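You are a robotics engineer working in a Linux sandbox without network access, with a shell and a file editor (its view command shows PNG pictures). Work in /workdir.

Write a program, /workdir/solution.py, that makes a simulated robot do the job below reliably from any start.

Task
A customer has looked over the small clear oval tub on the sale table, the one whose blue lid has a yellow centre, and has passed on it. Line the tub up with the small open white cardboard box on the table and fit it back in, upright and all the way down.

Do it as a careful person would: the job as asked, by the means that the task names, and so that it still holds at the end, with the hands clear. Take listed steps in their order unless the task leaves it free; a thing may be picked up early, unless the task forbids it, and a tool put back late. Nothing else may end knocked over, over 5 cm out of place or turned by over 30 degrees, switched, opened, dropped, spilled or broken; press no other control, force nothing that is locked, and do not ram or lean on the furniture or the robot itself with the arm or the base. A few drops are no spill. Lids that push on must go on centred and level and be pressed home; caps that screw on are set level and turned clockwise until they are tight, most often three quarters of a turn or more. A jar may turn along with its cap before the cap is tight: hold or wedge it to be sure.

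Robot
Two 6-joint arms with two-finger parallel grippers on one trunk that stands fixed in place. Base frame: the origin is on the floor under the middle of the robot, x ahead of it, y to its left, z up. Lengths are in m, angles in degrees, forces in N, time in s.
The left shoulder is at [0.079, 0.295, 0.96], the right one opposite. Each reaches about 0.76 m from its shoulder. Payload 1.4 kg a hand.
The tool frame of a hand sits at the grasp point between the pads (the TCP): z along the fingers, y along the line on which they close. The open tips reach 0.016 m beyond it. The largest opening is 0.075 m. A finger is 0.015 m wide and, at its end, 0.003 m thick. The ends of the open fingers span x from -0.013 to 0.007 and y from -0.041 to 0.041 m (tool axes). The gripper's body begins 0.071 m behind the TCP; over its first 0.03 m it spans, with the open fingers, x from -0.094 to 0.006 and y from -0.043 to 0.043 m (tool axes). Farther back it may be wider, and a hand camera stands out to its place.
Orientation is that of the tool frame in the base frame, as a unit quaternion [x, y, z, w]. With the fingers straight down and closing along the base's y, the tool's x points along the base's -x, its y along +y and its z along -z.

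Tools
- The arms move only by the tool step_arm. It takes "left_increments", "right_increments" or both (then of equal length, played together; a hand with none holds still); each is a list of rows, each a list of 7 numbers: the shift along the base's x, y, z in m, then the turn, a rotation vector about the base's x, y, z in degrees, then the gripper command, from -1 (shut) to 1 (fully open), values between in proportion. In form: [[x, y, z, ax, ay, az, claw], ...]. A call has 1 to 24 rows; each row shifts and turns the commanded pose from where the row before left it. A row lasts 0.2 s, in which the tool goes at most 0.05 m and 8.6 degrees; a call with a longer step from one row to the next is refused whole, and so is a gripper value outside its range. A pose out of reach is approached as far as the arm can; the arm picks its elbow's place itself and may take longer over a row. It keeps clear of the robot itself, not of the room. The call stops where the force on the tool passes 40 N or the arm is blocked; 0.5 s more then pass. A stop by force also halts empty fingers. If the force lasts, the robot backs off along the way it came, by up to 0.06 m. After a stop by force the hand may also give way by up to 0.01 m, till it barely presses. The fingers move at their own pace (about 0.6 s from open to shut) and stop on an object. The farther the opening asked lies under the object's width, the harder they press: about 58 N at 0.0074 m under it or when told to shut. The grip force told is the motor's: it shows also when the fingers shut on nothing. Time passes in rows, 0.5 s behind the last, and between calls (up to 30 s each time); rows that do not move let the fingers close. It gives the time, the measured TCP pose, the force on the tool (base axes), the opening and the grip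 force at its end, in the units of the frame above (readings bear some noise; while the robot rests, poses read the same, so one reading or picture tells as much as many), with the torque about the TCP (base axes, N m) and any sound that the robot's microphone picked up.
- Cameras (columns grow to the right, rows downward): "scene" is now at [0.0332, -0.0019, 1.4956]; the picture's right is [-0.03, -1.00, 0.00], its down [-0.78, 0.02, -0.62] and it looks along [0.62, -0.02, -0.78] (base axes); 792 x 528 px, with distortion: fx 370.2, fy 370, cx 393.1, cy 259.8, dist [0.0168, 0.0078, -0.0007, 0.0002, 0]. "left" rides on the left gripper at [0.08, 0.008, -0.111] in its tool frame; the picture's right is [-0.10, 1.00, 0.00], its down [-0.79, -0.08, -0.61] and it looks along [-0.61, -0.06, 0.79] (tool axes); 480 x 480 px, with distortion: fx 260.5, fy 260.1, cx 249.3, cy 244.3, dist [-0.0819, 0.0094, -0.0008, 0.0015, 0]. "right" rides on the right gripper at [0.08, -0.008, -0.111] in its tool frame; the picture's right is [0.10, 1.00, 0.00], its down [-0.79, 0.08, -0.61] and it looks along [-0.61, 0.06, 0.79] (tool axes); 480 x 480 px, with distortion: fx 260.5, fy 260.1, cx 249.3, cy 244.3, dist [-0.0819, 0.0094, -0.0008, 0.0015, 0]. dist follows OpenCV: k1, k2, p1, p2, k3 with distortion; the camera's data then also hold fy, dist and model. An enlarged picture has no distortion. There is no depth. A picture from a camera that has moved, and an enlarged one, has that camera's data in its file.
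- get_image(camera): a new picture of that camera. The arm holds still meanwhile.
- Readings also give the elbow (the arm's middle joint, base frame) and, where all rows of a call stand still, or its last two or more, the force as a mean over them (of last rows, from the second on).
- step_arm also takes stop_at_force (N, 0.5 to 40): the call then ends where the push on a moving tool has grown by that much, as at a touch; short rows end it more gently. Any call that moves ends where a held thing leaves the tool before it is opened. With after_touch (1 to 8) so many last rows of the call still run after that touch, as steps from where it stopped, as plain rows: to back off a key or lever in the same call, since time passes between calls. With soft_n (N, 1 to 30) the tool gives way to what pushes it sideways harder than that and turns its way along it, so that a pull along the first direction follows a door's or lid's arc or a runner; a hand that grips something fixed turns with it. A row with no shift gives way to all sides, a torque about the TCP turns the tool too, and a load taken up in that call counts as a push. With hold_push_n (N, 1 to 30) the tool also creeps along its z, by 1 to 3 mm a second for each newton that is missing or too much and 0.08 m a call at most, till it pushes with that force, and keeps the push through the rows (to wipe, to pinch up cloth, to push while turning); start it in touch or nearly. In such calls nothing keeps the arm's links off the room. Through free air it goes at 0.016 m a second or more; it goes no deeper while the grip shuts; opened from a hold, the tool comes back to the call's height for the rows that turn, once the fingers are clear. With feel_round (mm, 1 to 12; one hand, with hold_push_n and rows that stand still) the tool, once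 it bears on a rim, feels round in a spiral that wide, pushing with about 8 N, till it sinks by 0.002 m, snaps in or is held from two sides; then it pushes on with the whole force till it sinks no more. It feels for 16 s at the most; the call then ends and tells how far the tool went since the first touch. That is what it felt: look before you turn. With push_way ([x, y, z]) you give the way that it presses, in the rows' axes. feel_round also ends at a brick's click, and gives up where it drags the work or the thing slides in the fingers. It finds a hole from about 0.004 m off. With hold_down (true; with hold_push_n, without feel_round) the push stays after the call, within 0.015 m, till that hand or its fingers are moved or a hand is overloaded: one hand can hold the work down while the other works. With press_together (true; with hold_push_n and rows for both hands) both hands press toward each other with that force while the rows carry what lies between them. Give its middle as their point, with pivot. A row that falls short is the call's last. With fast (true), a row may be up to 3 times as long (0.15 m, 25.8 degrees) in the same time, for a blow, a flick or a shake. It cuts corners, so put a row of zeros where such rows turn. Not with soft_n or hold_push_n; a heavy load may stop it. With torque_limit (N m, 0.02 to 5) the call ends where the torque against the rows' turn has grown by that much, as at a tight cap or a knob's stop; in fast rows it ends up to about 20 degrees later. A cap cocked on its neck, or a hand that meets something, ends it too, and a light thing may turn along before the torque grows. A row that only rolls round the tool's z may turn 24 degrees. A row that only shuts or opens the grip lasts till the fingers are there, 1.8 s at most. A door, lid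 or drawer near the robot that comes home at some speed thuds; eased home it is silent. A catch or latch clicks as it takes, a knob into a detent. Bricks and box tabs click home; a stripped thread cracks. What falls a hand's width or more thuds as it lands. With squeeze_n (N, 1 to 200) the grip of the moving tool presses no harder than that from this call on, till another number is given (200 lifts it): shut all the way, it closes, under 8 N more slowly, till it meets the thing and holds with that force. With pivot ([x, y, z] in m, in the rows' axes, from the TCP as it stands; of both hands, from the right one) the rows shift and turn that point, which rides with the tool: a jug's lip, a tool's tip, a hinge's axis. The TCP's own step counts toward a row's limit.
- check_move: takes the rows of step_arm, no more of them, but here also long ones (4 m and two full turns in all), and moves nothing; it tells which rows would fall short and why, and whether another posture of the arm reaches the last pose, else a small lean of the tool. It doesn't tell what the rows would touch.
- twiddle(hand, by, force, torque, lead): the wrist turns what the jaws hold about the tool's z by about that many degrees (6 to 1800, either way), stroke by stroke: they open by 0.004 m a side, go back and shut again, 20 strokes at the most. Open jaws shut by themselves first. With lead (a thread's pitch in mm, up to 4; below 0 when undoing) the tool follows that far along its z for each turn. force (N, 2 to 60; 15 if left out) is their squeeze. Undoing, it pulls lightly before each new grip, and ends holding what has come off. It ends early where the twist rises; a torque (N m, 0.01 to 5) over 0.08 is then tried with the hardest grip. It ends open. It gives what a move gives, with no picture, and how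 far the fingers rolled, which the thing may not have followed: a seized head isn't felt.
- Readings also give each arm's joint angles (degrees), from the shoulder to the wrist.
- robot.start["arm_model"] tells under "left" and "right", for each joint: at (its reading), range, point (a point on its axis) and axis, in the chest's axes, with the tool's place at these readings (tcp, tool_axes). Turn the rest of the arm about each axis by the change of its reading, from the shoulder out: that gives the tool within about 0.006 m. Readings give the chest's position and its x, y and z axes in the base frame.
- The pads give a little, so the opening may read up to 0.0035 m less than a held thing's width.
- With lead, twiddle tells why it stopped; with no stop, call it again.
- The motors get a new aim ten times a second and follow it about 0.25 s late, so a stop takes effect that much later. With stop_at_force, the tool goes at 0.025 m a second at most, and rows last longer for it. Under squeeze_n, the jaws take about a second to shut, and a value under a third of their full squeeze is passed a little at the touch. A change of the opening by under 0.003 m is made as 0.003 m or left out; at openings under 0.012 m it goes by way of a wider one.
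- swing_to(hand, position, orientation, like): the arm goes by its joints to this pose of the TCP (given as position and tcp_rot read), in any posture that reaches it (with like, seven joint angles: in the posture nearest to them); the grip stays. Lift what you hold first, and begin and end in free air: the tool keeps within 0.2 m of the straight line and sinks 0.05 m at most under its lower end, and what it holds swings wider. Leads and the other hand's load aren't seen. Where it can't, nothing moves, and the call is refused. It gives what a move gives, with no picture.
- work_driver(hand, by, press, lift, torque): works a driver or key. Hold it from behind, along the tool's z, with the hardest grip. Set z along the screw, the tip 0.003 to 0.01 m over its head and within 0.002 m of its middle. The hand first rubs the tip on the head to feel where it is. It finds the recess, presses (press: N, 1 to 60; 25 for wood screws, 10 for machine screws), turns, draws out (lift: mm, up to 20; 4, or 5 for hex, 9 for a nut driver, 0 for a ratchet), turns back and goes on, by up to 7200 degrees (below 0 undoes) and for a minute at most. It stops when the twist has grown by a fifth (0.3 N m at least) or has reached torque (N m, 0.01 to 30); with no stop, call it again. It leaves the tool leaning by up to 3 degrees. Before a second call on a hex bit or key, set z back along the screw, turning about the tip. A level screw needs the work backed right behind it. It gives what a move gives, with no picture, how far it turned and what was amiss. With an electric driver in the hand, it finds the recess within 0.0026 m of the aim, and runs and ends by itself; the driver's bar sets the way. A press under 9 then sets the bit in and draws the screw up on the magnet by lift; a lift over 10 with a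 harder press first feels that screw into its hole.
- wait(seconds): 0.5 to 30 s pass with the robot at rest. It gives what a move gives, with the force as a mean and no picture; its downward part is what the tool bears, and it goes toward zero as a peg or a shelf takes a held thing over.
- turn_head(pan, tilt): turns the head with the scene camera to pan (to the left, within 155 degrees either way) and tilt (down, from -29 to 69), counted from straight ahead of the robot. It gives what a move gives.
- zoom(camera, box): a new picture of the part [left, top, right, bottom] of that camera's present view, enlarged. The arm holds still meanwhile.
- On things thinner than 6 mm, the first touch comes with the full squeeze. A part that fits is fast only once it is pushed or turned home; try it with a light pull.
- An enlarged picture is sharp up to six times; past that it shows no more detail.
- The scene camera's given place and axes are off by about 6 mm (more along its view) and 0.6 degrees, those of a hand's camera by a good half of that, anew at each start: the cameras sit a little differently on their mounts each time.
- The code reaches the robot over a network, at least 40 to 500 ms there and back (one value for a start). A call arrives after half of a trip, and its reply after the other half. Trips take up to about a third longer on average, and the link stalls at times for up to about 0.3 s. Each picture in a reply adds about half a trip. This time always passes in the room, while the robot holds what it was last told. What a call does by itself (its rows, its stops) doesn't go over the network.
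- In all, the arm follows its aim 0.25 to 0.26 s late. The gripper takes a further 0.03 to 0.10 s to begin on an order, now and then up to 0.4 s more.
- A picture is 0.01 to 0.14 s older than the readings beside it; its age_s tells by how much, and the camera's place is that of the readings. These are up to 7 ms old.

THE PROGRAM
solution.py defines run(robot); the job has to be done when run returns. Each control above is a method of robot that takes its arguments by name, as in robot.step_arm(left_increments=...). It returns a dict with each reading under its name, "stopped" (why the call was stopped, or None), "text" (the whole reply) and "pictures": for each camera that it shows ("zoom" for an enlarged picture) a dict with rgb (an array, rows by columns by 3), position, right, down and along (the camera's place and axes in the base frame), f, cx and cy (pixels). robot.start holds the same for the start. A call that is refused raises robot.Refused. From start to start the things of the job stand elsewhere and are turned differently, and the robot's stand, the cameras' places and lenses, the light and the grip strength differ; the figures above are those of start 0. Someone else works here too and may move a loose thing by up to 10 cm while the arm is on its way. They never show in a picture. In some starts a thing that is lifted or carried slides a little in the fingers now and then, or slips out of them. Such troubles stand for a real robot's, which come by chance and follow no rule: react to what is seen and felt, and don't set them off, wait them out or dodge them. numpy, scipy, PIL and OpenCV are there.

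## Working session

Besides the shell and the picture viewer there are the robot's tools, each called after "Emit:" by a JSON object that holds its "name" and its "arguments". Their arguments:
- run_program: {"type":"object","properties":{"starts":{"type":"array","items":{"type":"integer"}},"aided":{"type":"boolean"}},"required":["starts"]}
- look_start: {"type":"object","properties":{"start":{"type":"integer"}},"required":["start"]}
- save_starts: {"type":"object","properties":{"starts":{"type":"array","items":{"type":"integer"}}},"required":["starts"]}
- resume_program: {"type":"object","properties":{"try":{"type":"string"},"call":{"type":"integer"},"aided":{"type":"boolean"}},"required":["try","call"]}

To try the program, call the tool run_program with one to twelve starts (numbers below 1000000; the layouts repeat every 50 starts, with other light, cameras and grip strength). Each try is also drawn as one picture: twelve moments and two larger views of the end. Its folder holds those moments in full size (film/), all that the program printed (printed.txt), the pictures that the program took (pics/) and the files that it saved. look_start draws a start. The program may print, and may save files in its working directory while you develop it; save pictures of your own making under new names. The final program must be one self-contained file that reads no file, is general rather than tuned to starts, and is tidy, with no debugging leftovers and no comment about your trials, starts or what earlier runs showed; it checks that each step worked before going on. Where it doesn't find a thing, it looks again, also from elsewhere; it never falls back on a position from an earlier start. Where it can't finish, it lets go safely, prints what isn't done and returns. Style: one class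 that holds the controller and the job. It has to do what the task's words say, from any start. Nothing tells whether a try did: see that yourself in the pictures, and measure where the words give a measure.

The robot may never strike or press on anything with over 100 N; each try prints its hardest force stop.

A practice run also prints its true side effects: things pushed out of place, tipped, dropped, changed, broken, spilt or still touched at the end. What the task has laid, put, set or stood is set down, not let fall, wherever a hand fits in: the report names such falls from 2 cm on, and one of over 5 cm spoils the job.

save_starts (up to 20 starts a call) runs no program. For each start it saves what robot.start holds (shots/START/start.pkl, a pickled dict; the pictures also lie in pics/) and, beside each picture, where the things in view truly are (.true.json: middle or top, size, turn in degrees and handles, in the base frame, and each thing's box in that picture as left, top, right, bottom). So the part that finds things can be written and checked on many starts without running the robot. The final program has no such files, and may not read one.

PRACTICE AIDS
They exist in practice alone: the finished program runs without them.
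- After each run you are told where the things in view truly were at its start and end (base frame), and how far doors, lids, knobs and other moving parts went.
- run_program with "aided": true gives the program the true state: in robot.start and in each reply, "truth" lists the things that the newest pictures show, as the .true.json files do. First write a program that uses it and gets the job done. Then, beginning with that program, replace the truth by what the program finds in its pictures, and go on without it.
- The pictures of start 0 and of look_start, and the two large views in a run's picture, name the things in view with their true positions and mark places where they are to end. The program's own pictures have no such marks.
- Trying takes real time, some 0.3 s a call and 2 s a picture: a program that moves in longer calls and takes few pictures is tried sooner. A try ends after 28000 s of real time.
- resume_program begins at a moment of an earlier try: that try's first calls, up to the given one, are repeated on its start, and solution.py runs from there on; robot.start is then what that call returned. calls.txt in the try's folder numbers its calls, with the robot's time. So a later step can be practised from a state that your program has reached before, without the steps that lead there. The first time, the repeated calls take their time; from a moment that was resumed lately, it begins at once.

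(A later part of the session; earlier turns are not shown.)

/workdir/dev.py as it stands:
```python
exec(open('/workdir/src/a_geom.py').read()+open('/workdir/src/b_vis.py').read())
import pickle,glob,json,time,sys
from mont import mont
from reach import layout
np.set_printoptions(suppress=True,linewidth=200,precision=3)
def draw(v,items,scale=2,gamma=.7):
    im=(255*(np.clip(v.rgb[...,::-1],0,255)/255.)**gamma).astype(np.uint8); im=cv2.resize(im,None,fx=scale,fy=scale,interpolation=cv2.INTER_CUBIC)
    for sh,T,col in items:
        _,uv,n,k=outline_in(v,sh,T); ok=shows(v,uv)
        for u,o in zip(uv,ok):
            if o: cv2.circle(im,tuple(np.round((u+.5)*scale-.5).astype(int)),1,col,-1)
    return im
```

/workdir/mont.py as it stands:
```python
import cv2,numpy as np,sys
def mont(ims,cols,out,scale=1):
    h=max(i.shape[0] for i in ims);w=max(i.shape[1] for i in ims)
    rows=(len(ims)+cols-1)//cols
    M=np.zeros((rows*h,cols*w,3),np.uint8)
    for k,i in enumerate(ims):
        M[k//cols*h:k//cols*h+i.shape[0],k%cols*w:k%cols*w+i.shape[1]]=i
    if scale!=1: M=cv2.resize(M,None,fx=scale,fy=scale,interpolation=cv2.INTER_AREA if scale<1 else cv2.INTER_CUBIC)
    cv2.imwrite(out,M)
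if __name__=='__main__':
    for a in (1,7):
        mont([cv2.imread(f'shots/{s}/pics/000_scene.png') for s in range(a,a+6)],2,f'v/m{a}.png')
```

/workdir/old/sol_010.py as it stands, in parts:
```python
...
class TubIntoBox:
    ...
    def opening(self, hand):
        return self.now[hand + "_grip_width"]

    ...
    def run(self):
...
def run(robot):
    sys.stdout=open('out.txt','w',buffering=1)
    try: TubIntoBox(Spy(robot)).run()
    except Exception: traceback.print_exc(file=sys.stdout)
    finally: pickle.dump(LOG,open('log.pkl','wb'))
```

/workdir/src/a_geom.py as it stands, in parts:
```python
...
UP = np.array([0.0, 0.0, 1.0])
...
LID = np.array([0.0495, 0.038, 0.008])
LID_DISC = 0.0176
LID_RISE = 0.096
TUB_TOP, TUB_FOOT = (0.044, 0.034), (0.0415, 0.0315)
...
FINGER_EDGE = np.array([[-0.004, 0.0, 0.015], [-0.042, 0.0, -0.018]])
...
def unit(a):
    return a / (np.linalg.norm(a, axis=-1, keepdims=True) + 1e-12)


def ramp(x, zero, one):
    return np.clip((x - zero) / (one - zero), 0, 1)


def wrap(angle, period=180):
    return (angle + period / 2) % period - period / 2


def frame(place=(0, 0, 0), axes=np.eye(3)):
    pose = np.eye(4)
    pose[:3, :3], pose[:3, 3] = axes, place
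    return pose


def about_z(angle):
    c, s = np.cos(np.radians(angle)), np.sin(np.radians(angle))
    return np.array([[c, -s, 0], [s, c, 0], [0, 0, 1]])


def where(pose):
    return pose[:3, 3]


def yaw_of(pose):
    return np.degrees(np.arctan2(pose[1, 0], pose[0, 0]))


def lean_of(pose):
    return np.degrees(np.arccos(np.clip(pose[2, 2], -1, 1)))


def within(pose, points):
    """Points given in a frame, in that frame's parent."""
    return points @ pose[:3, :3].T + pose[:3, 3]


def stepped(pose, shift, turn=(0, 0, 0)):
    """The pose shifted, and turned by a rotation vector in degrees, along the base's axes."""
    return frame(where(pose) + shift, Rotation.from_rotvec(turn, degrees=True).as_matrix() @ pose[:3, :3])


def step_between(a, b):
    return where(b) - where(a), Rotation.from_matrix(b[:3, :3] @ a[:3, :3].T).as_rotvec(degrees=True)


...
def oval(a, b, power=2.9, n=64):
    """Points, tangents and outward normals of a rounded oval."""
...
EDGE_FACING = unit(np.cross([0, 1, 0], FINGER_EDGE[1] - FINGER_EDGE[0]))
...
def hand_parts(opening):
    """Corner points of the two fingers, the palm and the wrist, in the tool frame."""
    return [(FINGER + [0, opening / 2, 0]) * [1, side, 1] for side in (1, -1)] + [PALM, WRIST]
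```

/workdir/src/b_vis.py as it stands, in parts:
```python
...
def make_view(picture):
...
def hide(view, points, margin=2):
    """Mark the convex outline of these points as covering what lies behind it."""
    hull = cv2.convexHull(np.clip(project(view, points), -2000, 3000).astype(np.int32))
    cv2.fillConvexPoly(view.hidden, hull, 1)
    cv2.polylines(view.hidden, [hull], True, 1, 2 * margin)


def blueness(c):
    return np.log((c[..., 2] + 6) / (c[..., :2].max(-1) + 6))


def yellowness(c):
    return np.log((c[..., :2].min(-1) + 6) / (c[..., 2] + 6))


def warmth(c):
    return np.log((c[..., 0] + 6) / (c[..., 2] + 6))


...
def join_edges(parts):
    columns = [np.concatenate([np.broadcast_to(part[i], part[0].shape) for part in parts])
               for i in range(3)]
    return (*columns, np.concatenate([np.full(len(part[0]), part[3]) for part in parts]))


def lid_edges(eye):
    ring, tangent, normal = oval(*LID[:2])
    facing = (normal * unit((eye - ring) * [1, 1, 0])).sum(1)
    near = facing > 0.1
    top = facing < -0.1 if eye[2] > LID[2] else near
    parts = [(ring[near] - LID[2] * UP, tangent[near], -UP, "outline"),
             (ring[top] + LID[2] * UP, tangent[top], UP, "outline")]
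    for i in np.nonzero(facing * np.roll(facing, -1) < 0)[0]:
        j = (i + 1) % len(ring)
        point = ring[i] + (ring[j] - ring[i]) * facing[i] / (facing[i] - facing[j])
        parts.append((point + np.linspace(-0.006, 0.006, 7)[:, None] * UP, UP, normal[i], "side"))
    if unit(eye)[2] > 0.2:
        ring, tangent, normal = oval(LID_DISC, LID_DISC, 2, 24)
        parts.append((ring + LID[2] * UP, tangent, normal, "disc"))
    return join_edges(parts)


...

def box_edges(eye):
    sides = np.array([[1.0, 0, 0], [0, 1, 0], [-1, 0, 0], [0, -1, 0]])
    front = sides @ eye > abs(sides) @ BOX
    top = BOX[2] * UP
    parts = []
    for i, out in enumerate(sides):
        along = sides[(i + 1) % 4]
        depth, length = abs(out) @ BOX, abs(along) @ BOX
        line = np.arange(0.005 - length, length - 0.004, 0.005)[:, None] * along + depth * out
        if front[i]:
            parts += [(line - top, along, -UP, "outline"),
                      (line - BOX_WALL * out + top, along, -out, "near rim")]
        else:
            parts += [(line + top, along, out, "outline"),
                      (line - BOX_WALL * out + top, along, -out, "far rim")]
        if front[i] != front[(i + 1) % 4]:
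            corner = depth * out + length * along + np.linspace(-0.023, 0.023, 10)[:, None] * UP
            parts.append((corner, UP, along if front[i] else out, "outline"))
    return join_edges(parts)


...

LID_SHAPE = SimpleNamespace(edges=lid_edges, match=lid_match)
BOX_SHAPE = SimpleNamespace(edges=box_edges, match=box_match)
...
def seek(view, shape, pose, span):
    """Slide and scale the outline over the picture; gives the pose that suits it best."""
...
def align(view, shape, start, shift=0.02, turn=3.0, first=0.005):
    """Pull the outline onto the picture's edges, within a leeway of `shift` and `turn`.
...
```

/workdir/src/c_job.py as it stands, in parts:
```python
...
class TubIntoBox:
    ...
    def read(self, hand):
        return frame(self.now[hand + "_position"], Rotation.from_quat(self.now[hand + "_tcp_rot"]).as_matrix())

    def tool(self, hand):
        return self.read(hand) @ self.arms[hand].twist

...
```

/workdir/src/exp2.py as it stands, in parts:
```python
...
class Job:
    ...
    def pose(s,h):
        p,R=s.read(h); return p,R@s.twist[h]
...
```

View /workdir/v/a.png

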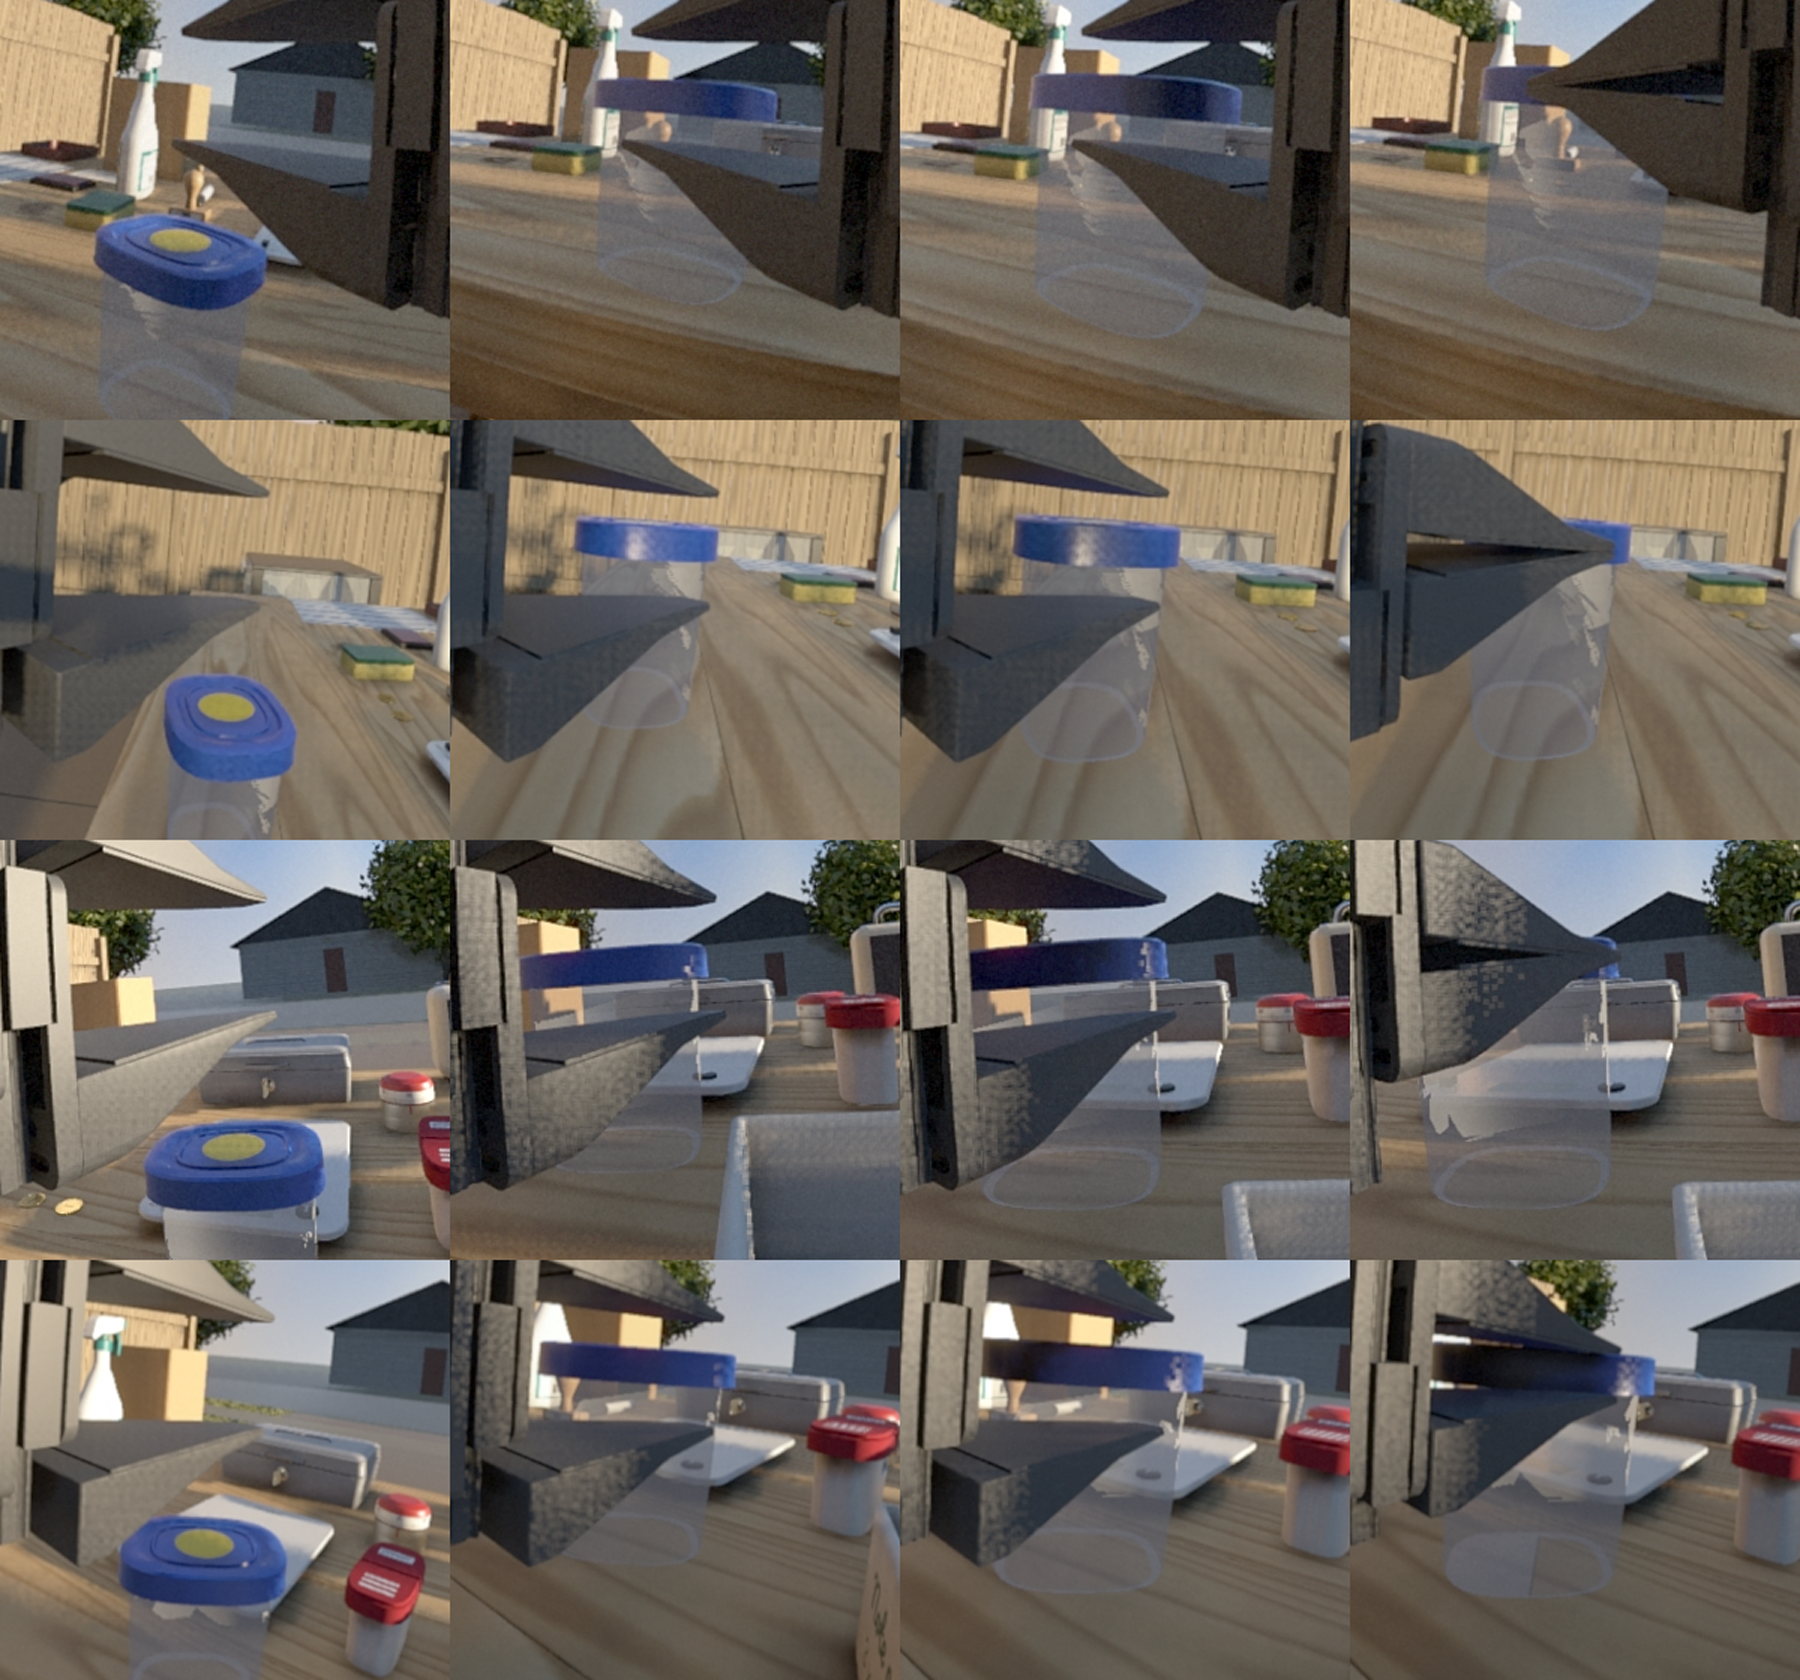

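```bash
cd /workdir; cat > replay.py <<'E'
import sys,pickle,glob,importlib.util,numpy as np,copy
spec=importlib.util.spec_from_file_location('S','old/sol_010.py'); S=importlib.util.module_from_spec(spec); spec.loader.exec_module(S)
S.say=lambda *a:None
out={}
for d in sorted(glob.glob('runs/01[01]*')):
    L=pickle.load(open(d+'/log.pkl','rb')); T={t['name']:t for t in L[0][2]['truth']}; rec=[]
    class R:
        start=L[0][2]; i=0
        def __getattr__(s,n):
            def f(**k):
                R.i+=1; m,_,o=L[R.i]; assert m==n,(m,n); T.update({t['name']:t for t in o.get('truth',[])}); return o
            return f
    class J(S.TubIntoBox):
        def hand_view(s,h):
            v=super().hand_view(h); l=sys._getframe(1).f_locals
            rec.append(dict(i=R.i,hand=h,pic=L[R.i][2]['pictures'][h],pose=v.pose,tool=v.tool,opening=s.opening(h),truth=dict(T),fresh=[t['name'] for t in L[R.i][2]['truth']],**{k:copy.deepcopy(l.get(k)) for k in('seen','grip','box','height')},mount=s.arms[h].mount))
            return v
    J(R()).run(); out[int(d.split('start')[1])]=rec
    print(d,len(rec),np.round(rec[0]['mount'][:3,3],4),rec[0]['pic']['f'],np.round(rec[0]['mount'][:3,2],3))
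pickle.dump(out,open('v/rec1.pkl','wb'))
E
python replay.py
```

```text
runs/010_start0 16 [ 0.1  0.  -0.1] 260.5 [-0.6 -0.1  0.8]
runs/010_start1 16 [ 0.1 -0.  -0.1] 260.5 [-0.6  0.1  0.8]
runs/010_start19 16 [ 0.1  0.  -0.1] 260.5 [-0.6 -0.1  0.8]
runs/010_start21 16 [ 0.1 -0.  -0.1] 260.5 [-0.6  0.1  0.8]
runs/011_start10 16 [ 0.1 -0.  -0.1] 260.5 [-0.6  0.1  0.8]
runs/011_start11 16 [ 0.1  0.  -0.1] 260.5 [-0.6 -0.1  0.8]
runs/011_start12 16 [ 0.1 -0.  -0.1] 260.5 [-0.6  0.1  0.8]
runs/011_start13 16 [ 0.1 -0.  -0.1] 260.5 [-0.6  0.1  0.8]
runs/011_start2 16 [ 0.1  0.  -0.1] 260.5 [-0.6 -0.1  0.8]
runs/011_start3 16 [ 0.1 -0.  -0.1] 260.5 [-0.6  0.1  0.8]
runs/011_start4 16 [ 0.1 -0.  -0.1] 260.5 [-0.6  0.1  0.8]
runs/011_start5 16 [ 0.1  0.  -0.1] 260.5 [-0.6 -0.1  0.8]
runs/011_start6 16 [ 0.1 -0.  -0.1] 260.5 [-0.6  0.1  0.8]
runs/011_start7 16 [ 0.1 -0.  -0.1] 260.5 [-0.6  0.1  0.8]
runs/011_start8 16 [ 0.1 -0.  -0.1] 260.5 [-0.6  0.1  0.8]
runs/011_start9 16 [ 0.1  0.  -0.1] 260.5 [-0.6 -0.1  0.8]
```

```bash
cd /workdir; python - <<'E'
s=open('src/b_vis.py').read()
old=s[s.index("def lid_edges"):s.index("def box_edges")]
new='''def drum_edges(eye, top, foot, kinds, count):
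    """The outline of an upright oval drum; `top` and `foot` are (half-sizes, height)."""
    (high, tangent, normal), low = oval(*top[0]), oval(*foot[0])[0] + foot[1] * UP
    high = high + top[1] * UP
    facing = (np.cross(tangent, unit(high - low)) * unit(eye - low)).sum(1)
    near = facing > 0.1
    far = facing < -0.1 if eye[2] > top[1] else near
    parts = [(low[near], tangent[near], -UP, kinds[0])]
    for i in np.nonzero(facing * np.roll(facing, -1) < 0)[0]:
        j = (i + 1) % len(low)
        a, b = (ring[i] + (ring[j] - ring[i]) * facing[i] / (facing[i] - facing[j]) for ring in (low, high))
        parts.append((np.linspace(a, b, count + 2)[1:-1], unit(b - a), normal[i], kinds[1]))
    return parts, (high[far], tangent[far], UP, kinds[0])


def lid_parts(eye):
    parts, top = drum_edges(eye, (LID[:2], LID[2]), (LID[:2], -LID[2]), ("outline", "side"), 7)
    parts.append(top)
    if unit(eye)[2] > 0.2:
        ring, tangent, normal = oval(LID_DISC, LID_DISC, 2, 24)
        parts.append((ring + LID[2] * UP, tangent, normal, "disc"))
    return parts


def lid_edges(eye):
    return join_edges(lid_parts(eye))


def tub_edges(eye):
    wall = drum_edges(eye, (TUB_TOP, -0.015), (TUB_FOOT, -LID_RISE), ("veil", "veil"), 18)[0]
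    return join_edges(lid_parts(eye) + wall)


def tub_match(inner, outer, kind):
    change = np.linalg.norm(np.log((inner + 10) / (outer + 10)), axis=-1)
    blue = ramp(blueness(inner) - blueness(outer), 0.05, 0.3) * ramp(blueness(inner), 0.05, 0.25)
    disc = ramp(yellowness(inner) - yellowness(outer), 0.1, 0.5) * ramp(yellowness(inner), -0.1, 0.1)
    greyer = ramp(abs(warmth(outer) + 0.15) - abs(warmth(inner) + 0.15), 0.02, 0.12)
    return np.select([kind == "disc", kind == "side", kind == "veil"],
                     [disc, np.maximum(blue, 0.6 * ramp(change, 0.1, 0.5)),
                      np.maximum(greyer, 0.4 * ramp(change, 0.05, 0.25))], blue)


'''
s=s.replace(old,new).replace("LID_SHAPE = SimpleNamespace(edges=lid_edges, match=lid_match)","LID_SHAPE = SimpleNamespace(edges=lid_edges, match=tub_match)\nTUB_SHAPE = SimpleNamespace(edges=tub_edges, match=tub_match)")
open('src/b_vis.py','w').write(s)
E
cat >> dev.py <<'E'
def hv(r):
    v=make_view(r['pic']); v.pose=r['pose']; v.tool=r['tool']
    for part in hand_parts(r['opening']): hide(v,within(v.tool,part),4)
    return v
def upr(im,v): return cv2.rotate(im,cv2.ROTATE_90_COUNTERCLOCKWISE if v.pose[2,0]>0 else cv2.ROTATE_90_CLOCKWISE)
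def tp(T,n):
    t=T[n]; return np.array(t['centre']),t['yaw']
E
cat > t12.py <<'E'
from dev import *
np.set_printoptions(precision=1)
D=pickle.load(open('v/rec1.pkl','rb')); ims=[]
for s,rec in sorted(D.items()):
    seen=rec[3]['seen']; grip=rec[3]['grip']; n=(seen@grip)[:3,:3]@EDGE_FACING; A=np.c_[n,np.cross(UP,n),UP]
    c0,y0=tp(rec[3]['truth'],'oval tub'); T=seen; o=f'{s:2d}'
    for k in(3,4,5):
        r=rec[k]; v=hv(r); T,sc=align(v,TUB_SHAPE,T,shift=.005,turn=[1,1,3],first=.004); c,y=tp(r['truth'],'oval tub')
        if k==3: T0=T; o+=f" {(where(T)-where(seen))@A*1e3} {step_between(seen,T)[1]} {sc:.2f}"
        else: o+=f" | {(within(T,-.046*UP)-within(T0,-.046*UP))@A*1e3} {yaw_of(T)-yaw_of(T0):.1f} {sc:.2f} true {(c-c0)@A*1e3} {wrap(y-y0):.0f}"
        if k==4:
            ims.append(upr(draw(v,[(TUB_SHAPE,T,(0,0,255))]),v)[400:860,260:700])
            wall=within(T,oval(*TUB_TOP,n=360)[0]); o+=f" gap {((wall-within(v.tool,FINGER_EDGE[0]))@n).min()*1e3:.1f}"
    print(o)
mont(ims,4,'v/a.png')
E
python t12.py
```

```text
 0 [ 4.7 -0.4 -1. ] [-0.5  0.7  3. ] 0.76 | [-0.2 -0.2  1. ] -0.9 0.70 true [ 1.  -0.2  0. ] 0 gap -1.0 | [-0.3 -0.   2. ] -2.1 0.90 true [ 1.  -0.2  0. ] -1
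 1 [ 6.8  1.6 -0.3] [ 0.7 -0.6  2.7] 0.73 | [1.1 4.1 0. ] 0.0 0.81 true [0.9 0.3 0. ] 1 gap 4.0 | [2.9 4.  0. ] 0.3 0.89 true [ 2.2 -0.3  0. ] 1
 2 [-0.3  2.  -0.7] [ 0.8 -0.6 -1.2] 0.67 | [7.6 1.8 1. ] 1.0 0.88 true [7.4 1.9 0. ] 0 gap 2.9 | [9.3 2.5 1.6] 1.6 0.95 true [7.4 1.9 1. ] 0
 3 [ 5.3 -3.3 -0.6] [0.3 0.1 2.3] 0.89 | [1.9 3.5 0. ] 0.5 0.88 true [ 1.3 -0.6  0. ] 0 gap 2.0 | [1.9 3.7 0.5] 1.2 0.99 true [ 2.2 -0.3  0. ] -1
 4 [0.6 2.  1.1] [ 0.7 -0.6  0.1] 0.75 | [ 4.5 -2.4  0.4] 3.7 0.70 true [ 3.8 -1.6  0. ] 5 gap 0.2 | [ 6.  -2.3  0.3] 5.7 0.90 true [ 5.2 -1.4  0. ] 7
 5 [0.5 1.5 0.9] [ 0.3 -0.9 -1.8] 0.77 | [ 0.6 -0.6  4.2] 0.4 0.76 true [1.  0.2 0. ] 0 gap -4.7 | [ 2.3 -1.1  3.6] -0.2 0.91 true [2.  0.4 0. ] 0
 6 [ 3.2 -0.9 -0.9] [-0.5 -0.8 -1. ] 0.91 | [2.4 3.9 3.8] 1.1 0.83 true [ 4.2 -0.6  0. ] 3 gap 0.2 | [3.7 3.7 3.2] 2.9 0.89 true [3.6 0.2 1. ] 4
 7 [ 5.4  0.2 -1.2] [ 0.5 -0.1 -0.9] 0.78 | [ 2.1 -1.  -0.6] -1.8 0.76 true [0. 0. 0.] 0 gap 3.5 | [ 1.1 -1.7  0. ] -1.1 0.82 true [0. 0. 0.] 0
 8 [12.8  3.3 -1.8] [-1.   0.   5.4] 0.92 | [-0.4  1.2 -0.2] 1.5 0.88 true [0. 0. 0.] 0 gap 8.3 | [-2.2  0.7  1.5] -1.8 0.92 true [0. 0. 0.] 0
 9 [3.9 1.8 0.3] [ 0.1 -0.1 -2.5] 0.86 | [0.8 0.7 0.2] -1.7 0.78 true [0. 0. 0.] 0 gap -1.0 | [ 2.2  1.7 -0.2] -2.6 0.87 true [0. 0. 0.] 0
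10 [ 8.   1.9 -0.7] [ 1.   0.1 -3.7] 0.89 | [0.7 1.7 0.1] 1.5 0.90 true [0. 0. 0.] 0 gap 3.7 | [0.6 2.6 0. ] 1.3 0.94 true [0. 0. 0.] 0
11 [2.6 0.2 0.7] [ 1.  -0.6 -1.1] 0.89 | [1.4 1.5 0.5] -1.0 0.94 true [2.2 0.2 0. ] -1 gap -1.3 | [0.8 1.6 2.1] -0.6 0.94 true [3.1 0.7 0. ] -1
12 [ 6.7  0.6 -1.3] [-0.8 -0.1 -0.6] 0.80 | [0.8 0.8 3.7] -0.4 0.74 true [ 1.4 -0.3  0. ] 0 gap 2.3 | [2.  0.3 2.9] 1.4 0.90 true [ 1.4 -0.3  0. ] 0
13 [3.2 0.2 1.2] [0.8 0.1 0.4] 0.92 | [ 2.7  2.5 -0.4] 0.5 0.88 true [0. 0. 0.] 1 gap 2.1 | [2.6 2.  0.3] 1.6 0.96 true [ 1.2 -0.7  0. ] 2
19 [ 3.3 -3.7  0.4] [-0.8 -0.9  2.5] 0.82 | [ 6.6 -1.5  0.9] -357.6 0.86 true [ 4.4 -1.   0. ] -2 gap 5.5 | [ 6.9 -2.   1.3] -358.2 0.78 true [ 5.3 -0.8  0. ] -2
21 [2.1 3.1 0.5] [ 0.6 -0.7 -0.9] 0.81 | [0.4 0.8 0.2] 0.9 0.73 true [0. 0. 0.] 0 gap -1.2 | [-1.1 -0.2  1.4] 1.8 0.95 true [ 0.8 -0.6  0. ] -1
```

View /workdir/v/a.png

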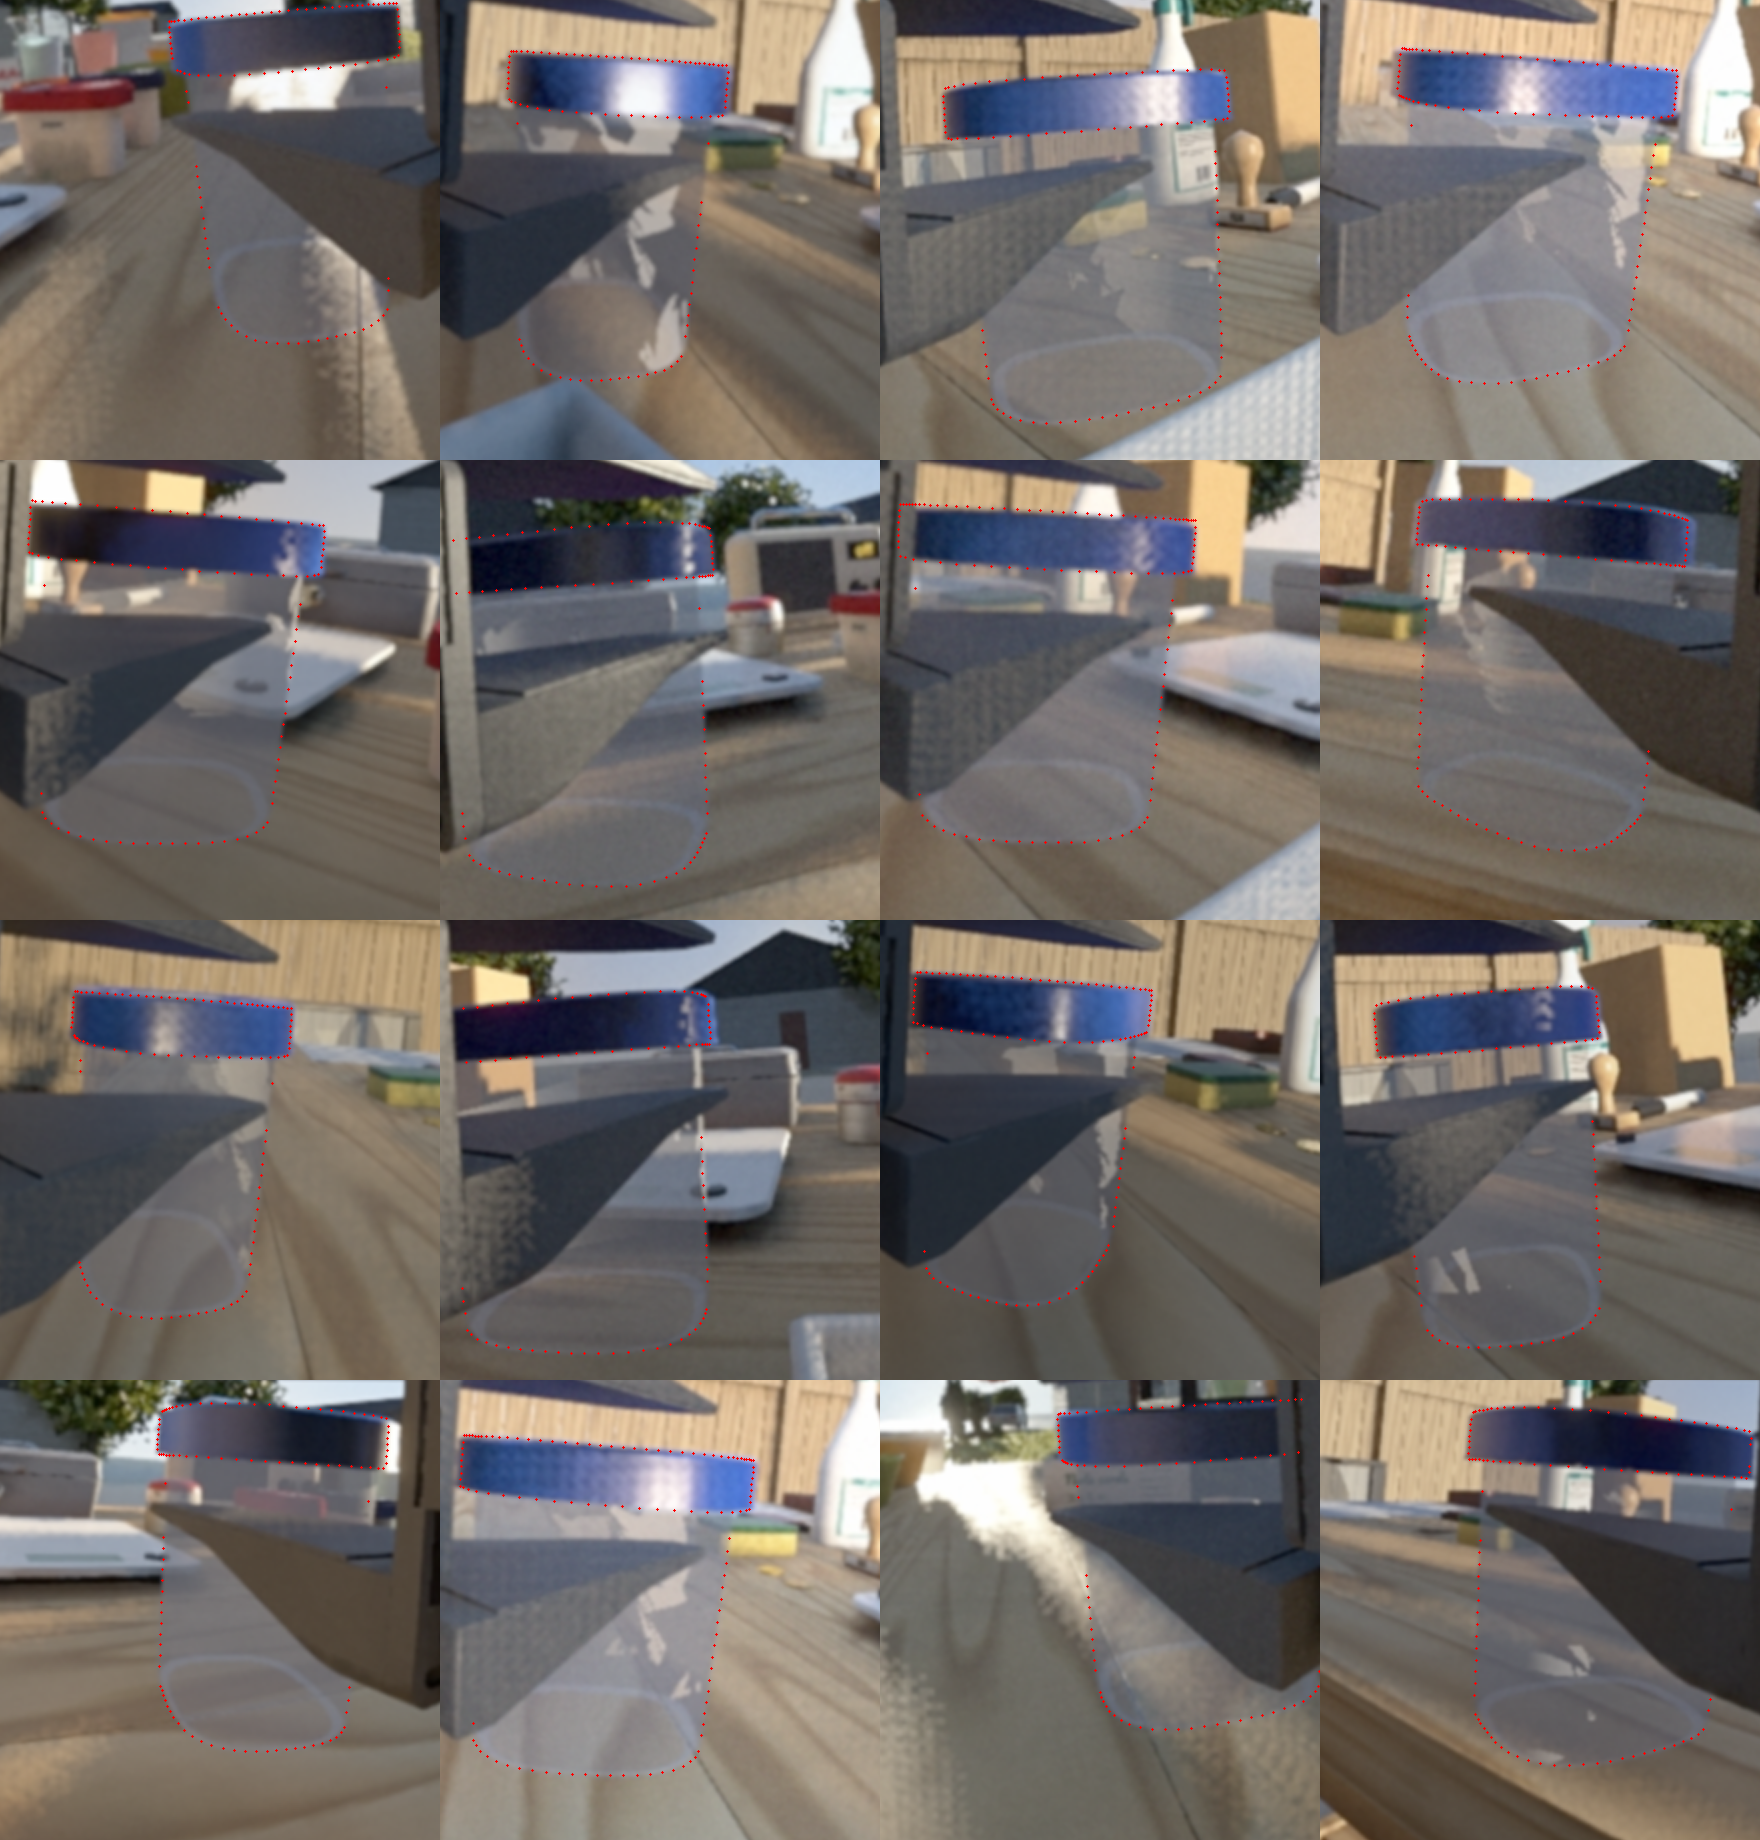

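```bash
cd /workdir; cat > t13.py <<'E'
from dev import *
np.set_printoptions(precision=1)
D=pickle.load(open('v/rec1.pkl','rb')); ims=[]; E=[]; rng=np.random.default_rng(0)
for s,rec in sorted(D.items()):
    if rec[5]['opening']<.01: continue
    T=rec[3]['seen']
    for k in(3,4,5): v=hv(rec[k]); T,sc=align(v,TUB_SHAPE,T,shift=.005,turn=[1,1,3],first=.004)
    H=np.linalg.inv(v.tool)@T; o=f'{s:2d}'
    for k in(6,7,9,10):
        r=rec[k]; v=hv(r); T,sc=align(v,TUB_SHAPE,v.tool@H,shift=.003,turn=[1.5,1.5,1.5],first=.002)
        if k==6: H=np.linalg.inv(v.tool)@T; continue
        t,y=tp(r['truth'],'oval tub'); l,_=tp(r['truth'],'oval tub lid'); b,by=tp(r['truth'],'small cardboard tray'); Rb=about_z(by+90)
        seed=stepped(r['box'],rng.normal(0,.004,3))
        B,sb=align(v,BOX_SHAPE,seek(v,BOX_SHAPE,seed,.025),shift=.01,turn=2)
        if (where(T)-where(B))@B[:3,0]*0+np.cos(np.radians(yaw_of(B)-by-90))<0: B=B@frame(axes=about_z(180))
        rel=np.linalg.inv(B)@T; e=(within(rel,-.046*UP)-(t-b-[0,0,.0005])@Rb)*1e3; ey=wrap(yaw_of(rel)-y+by+90); E.append([*e,ey])
        o+=f" | {e} {ey:4.1f} lean {lean_of(rel):.1f}/{r['truth']['oval tub']['tilt']} {sc:.2f} {sb:.2f}"
        if k==7: ims.append(upr(draw(v,[(TUB_SHAPE,T,(0,0,255)),(BOX_SHAPE,B,(0,255,0))]),v)[460:,180:780])
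    print(o)
E=np.array(E); print(E.mean(0),E.std(0),np.median(abs(E),0),abs(E).max(0))
mont(ims,4,'v/a.png',.8)
E
python t13.py
```

```text
 0 | [ 2.  -0.1  1.9]  1.4 lean 2.6/1 0.77 0.63 | [ 1.9 -0.5  2.1]  1.0 lean 2.4/1 0.81 0.60 | [ 1.8 -0.8  1.7]  1.4 lean 2.9/1 0.80 0.52
 1 | [39.5 -0.7 -0. ]  2.6 lean 1.9/1 0.85 0.66 | [ 4.4 -1.4  0.7]  3.4 lean 1.9/1 0.81 0.71 | [ 2.7 -1.6  1.7]  3.2 lean 2.1/1 0.52 0.61
 2 | [-0.   2.1  1.8]  0.4 lean 1.6/2 0.64 0.63 | [-6.  -3.6  4.9] -1.4 lean 3.0/1 0.68 0.56 | [-5.9 -3.3  7.6] -2.0 lean 3.0/1 0.55 0.49
 3 | [3.6 3.4 1.7]  3.7 lean 1.8/2 0.75 0.58 | [4.3 2.5 1.9]  5.0 lean 2.0/1 0.81 0.52 | [3.6 3.3 0.6]  4.6 lean 1.4/1 0.73 0.56
 4 | [0.2 3.6 1.3]  0.1 lean 1.8/1 0.76 0.65 | [0.2 3.2 1.1]  0.4 lean 1.1/0 0.87 0.66 | [-0.   3.4  1.4]  0.8 lean 1.4/0 0.68 0.74
 5 | [ 0.3  9.9 13.7] -0.6 lean 4.6/2 0.75 0.53 | [-0.7 17.1 15.1] -0.1 lean 1.5/4 0.71 0.49 | [1.1 1.7 3.1] -1.0 lean 4.4/8 0.36 0.52
 6 | [-0.9  2.2  1.4] -2.0 lean 5.3/3 0.73 0.58 | [0.1 1.8 1.1] -1.1 lean 1.6/1 0.75 0.61 | [0.7 7.9 1.3] -0.9 lean 0.7/1 0.68 0.68
10 | [3.9 2.  1.6] -1.9 lean 2.6/2 0.78 0.61 | [-16.5  -6.5  25.7] -0.6 lean 5.4/1 0.81 0.51 | [3.5 2.  0.5] -1.9 lean 3.1/2 0.72 0.57
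11 | [-11.8  -7.4  13. ] -2.9 lean 1.0/1 0.85 0.40 | [-1.5 -0.3  2.8] -1.5 lean 1.7/0 0.86 0.44 | [-2.4  0.2  2. ] -1.4 lean 2.1/0 0.68 0.42
12 | [-4.6  1.1  1.3]  2.0 lean 1.0/1 0.73 0.74 | [-4.9  0.9 -0.2]  0.4 lean 1.8/1 0.72 0.74 | [-5.   1.4 -0.3]  0.3 lean 1.7/1 0.64 0.72
13 | [ -0.9 -11.2   8.2]  0.1 lean 9.8/3 0.81 0.45 | [1.9 1.2 2.8]  2.1 lean 6.4/1 0.87 0.44 | [1.2 5.7 1.2] -0.6 lean 0.6/1 0.78 0.60
19 | [-1.1 -2.2  1.6]  1.4 lean 2.8/2 0.68 0.56 | [-1.4 -1.9  1.3]  1.0 lean 0.7/0 0.55 0.53 | [-1.8 -1.1  1.4]  1.6 lean 0.6/0 0.64 0.56
21 | [0.8 2.8 1.4] -0.1 lean 1.7/3 0.69 0.61 | [1.6 2.2 1.7]  0.4 lean 1.5/0 0.72 0.59 | [0.8 2.4 4.7]  0.7 lean 0.6/1 0.52 0.50
[0.4 1.1 3.5 0.5] [7.6 4.6 5.1 1.9] [1.8 2.2 1.7 1.4] [39.5 17.1 25.7  5. ]
```

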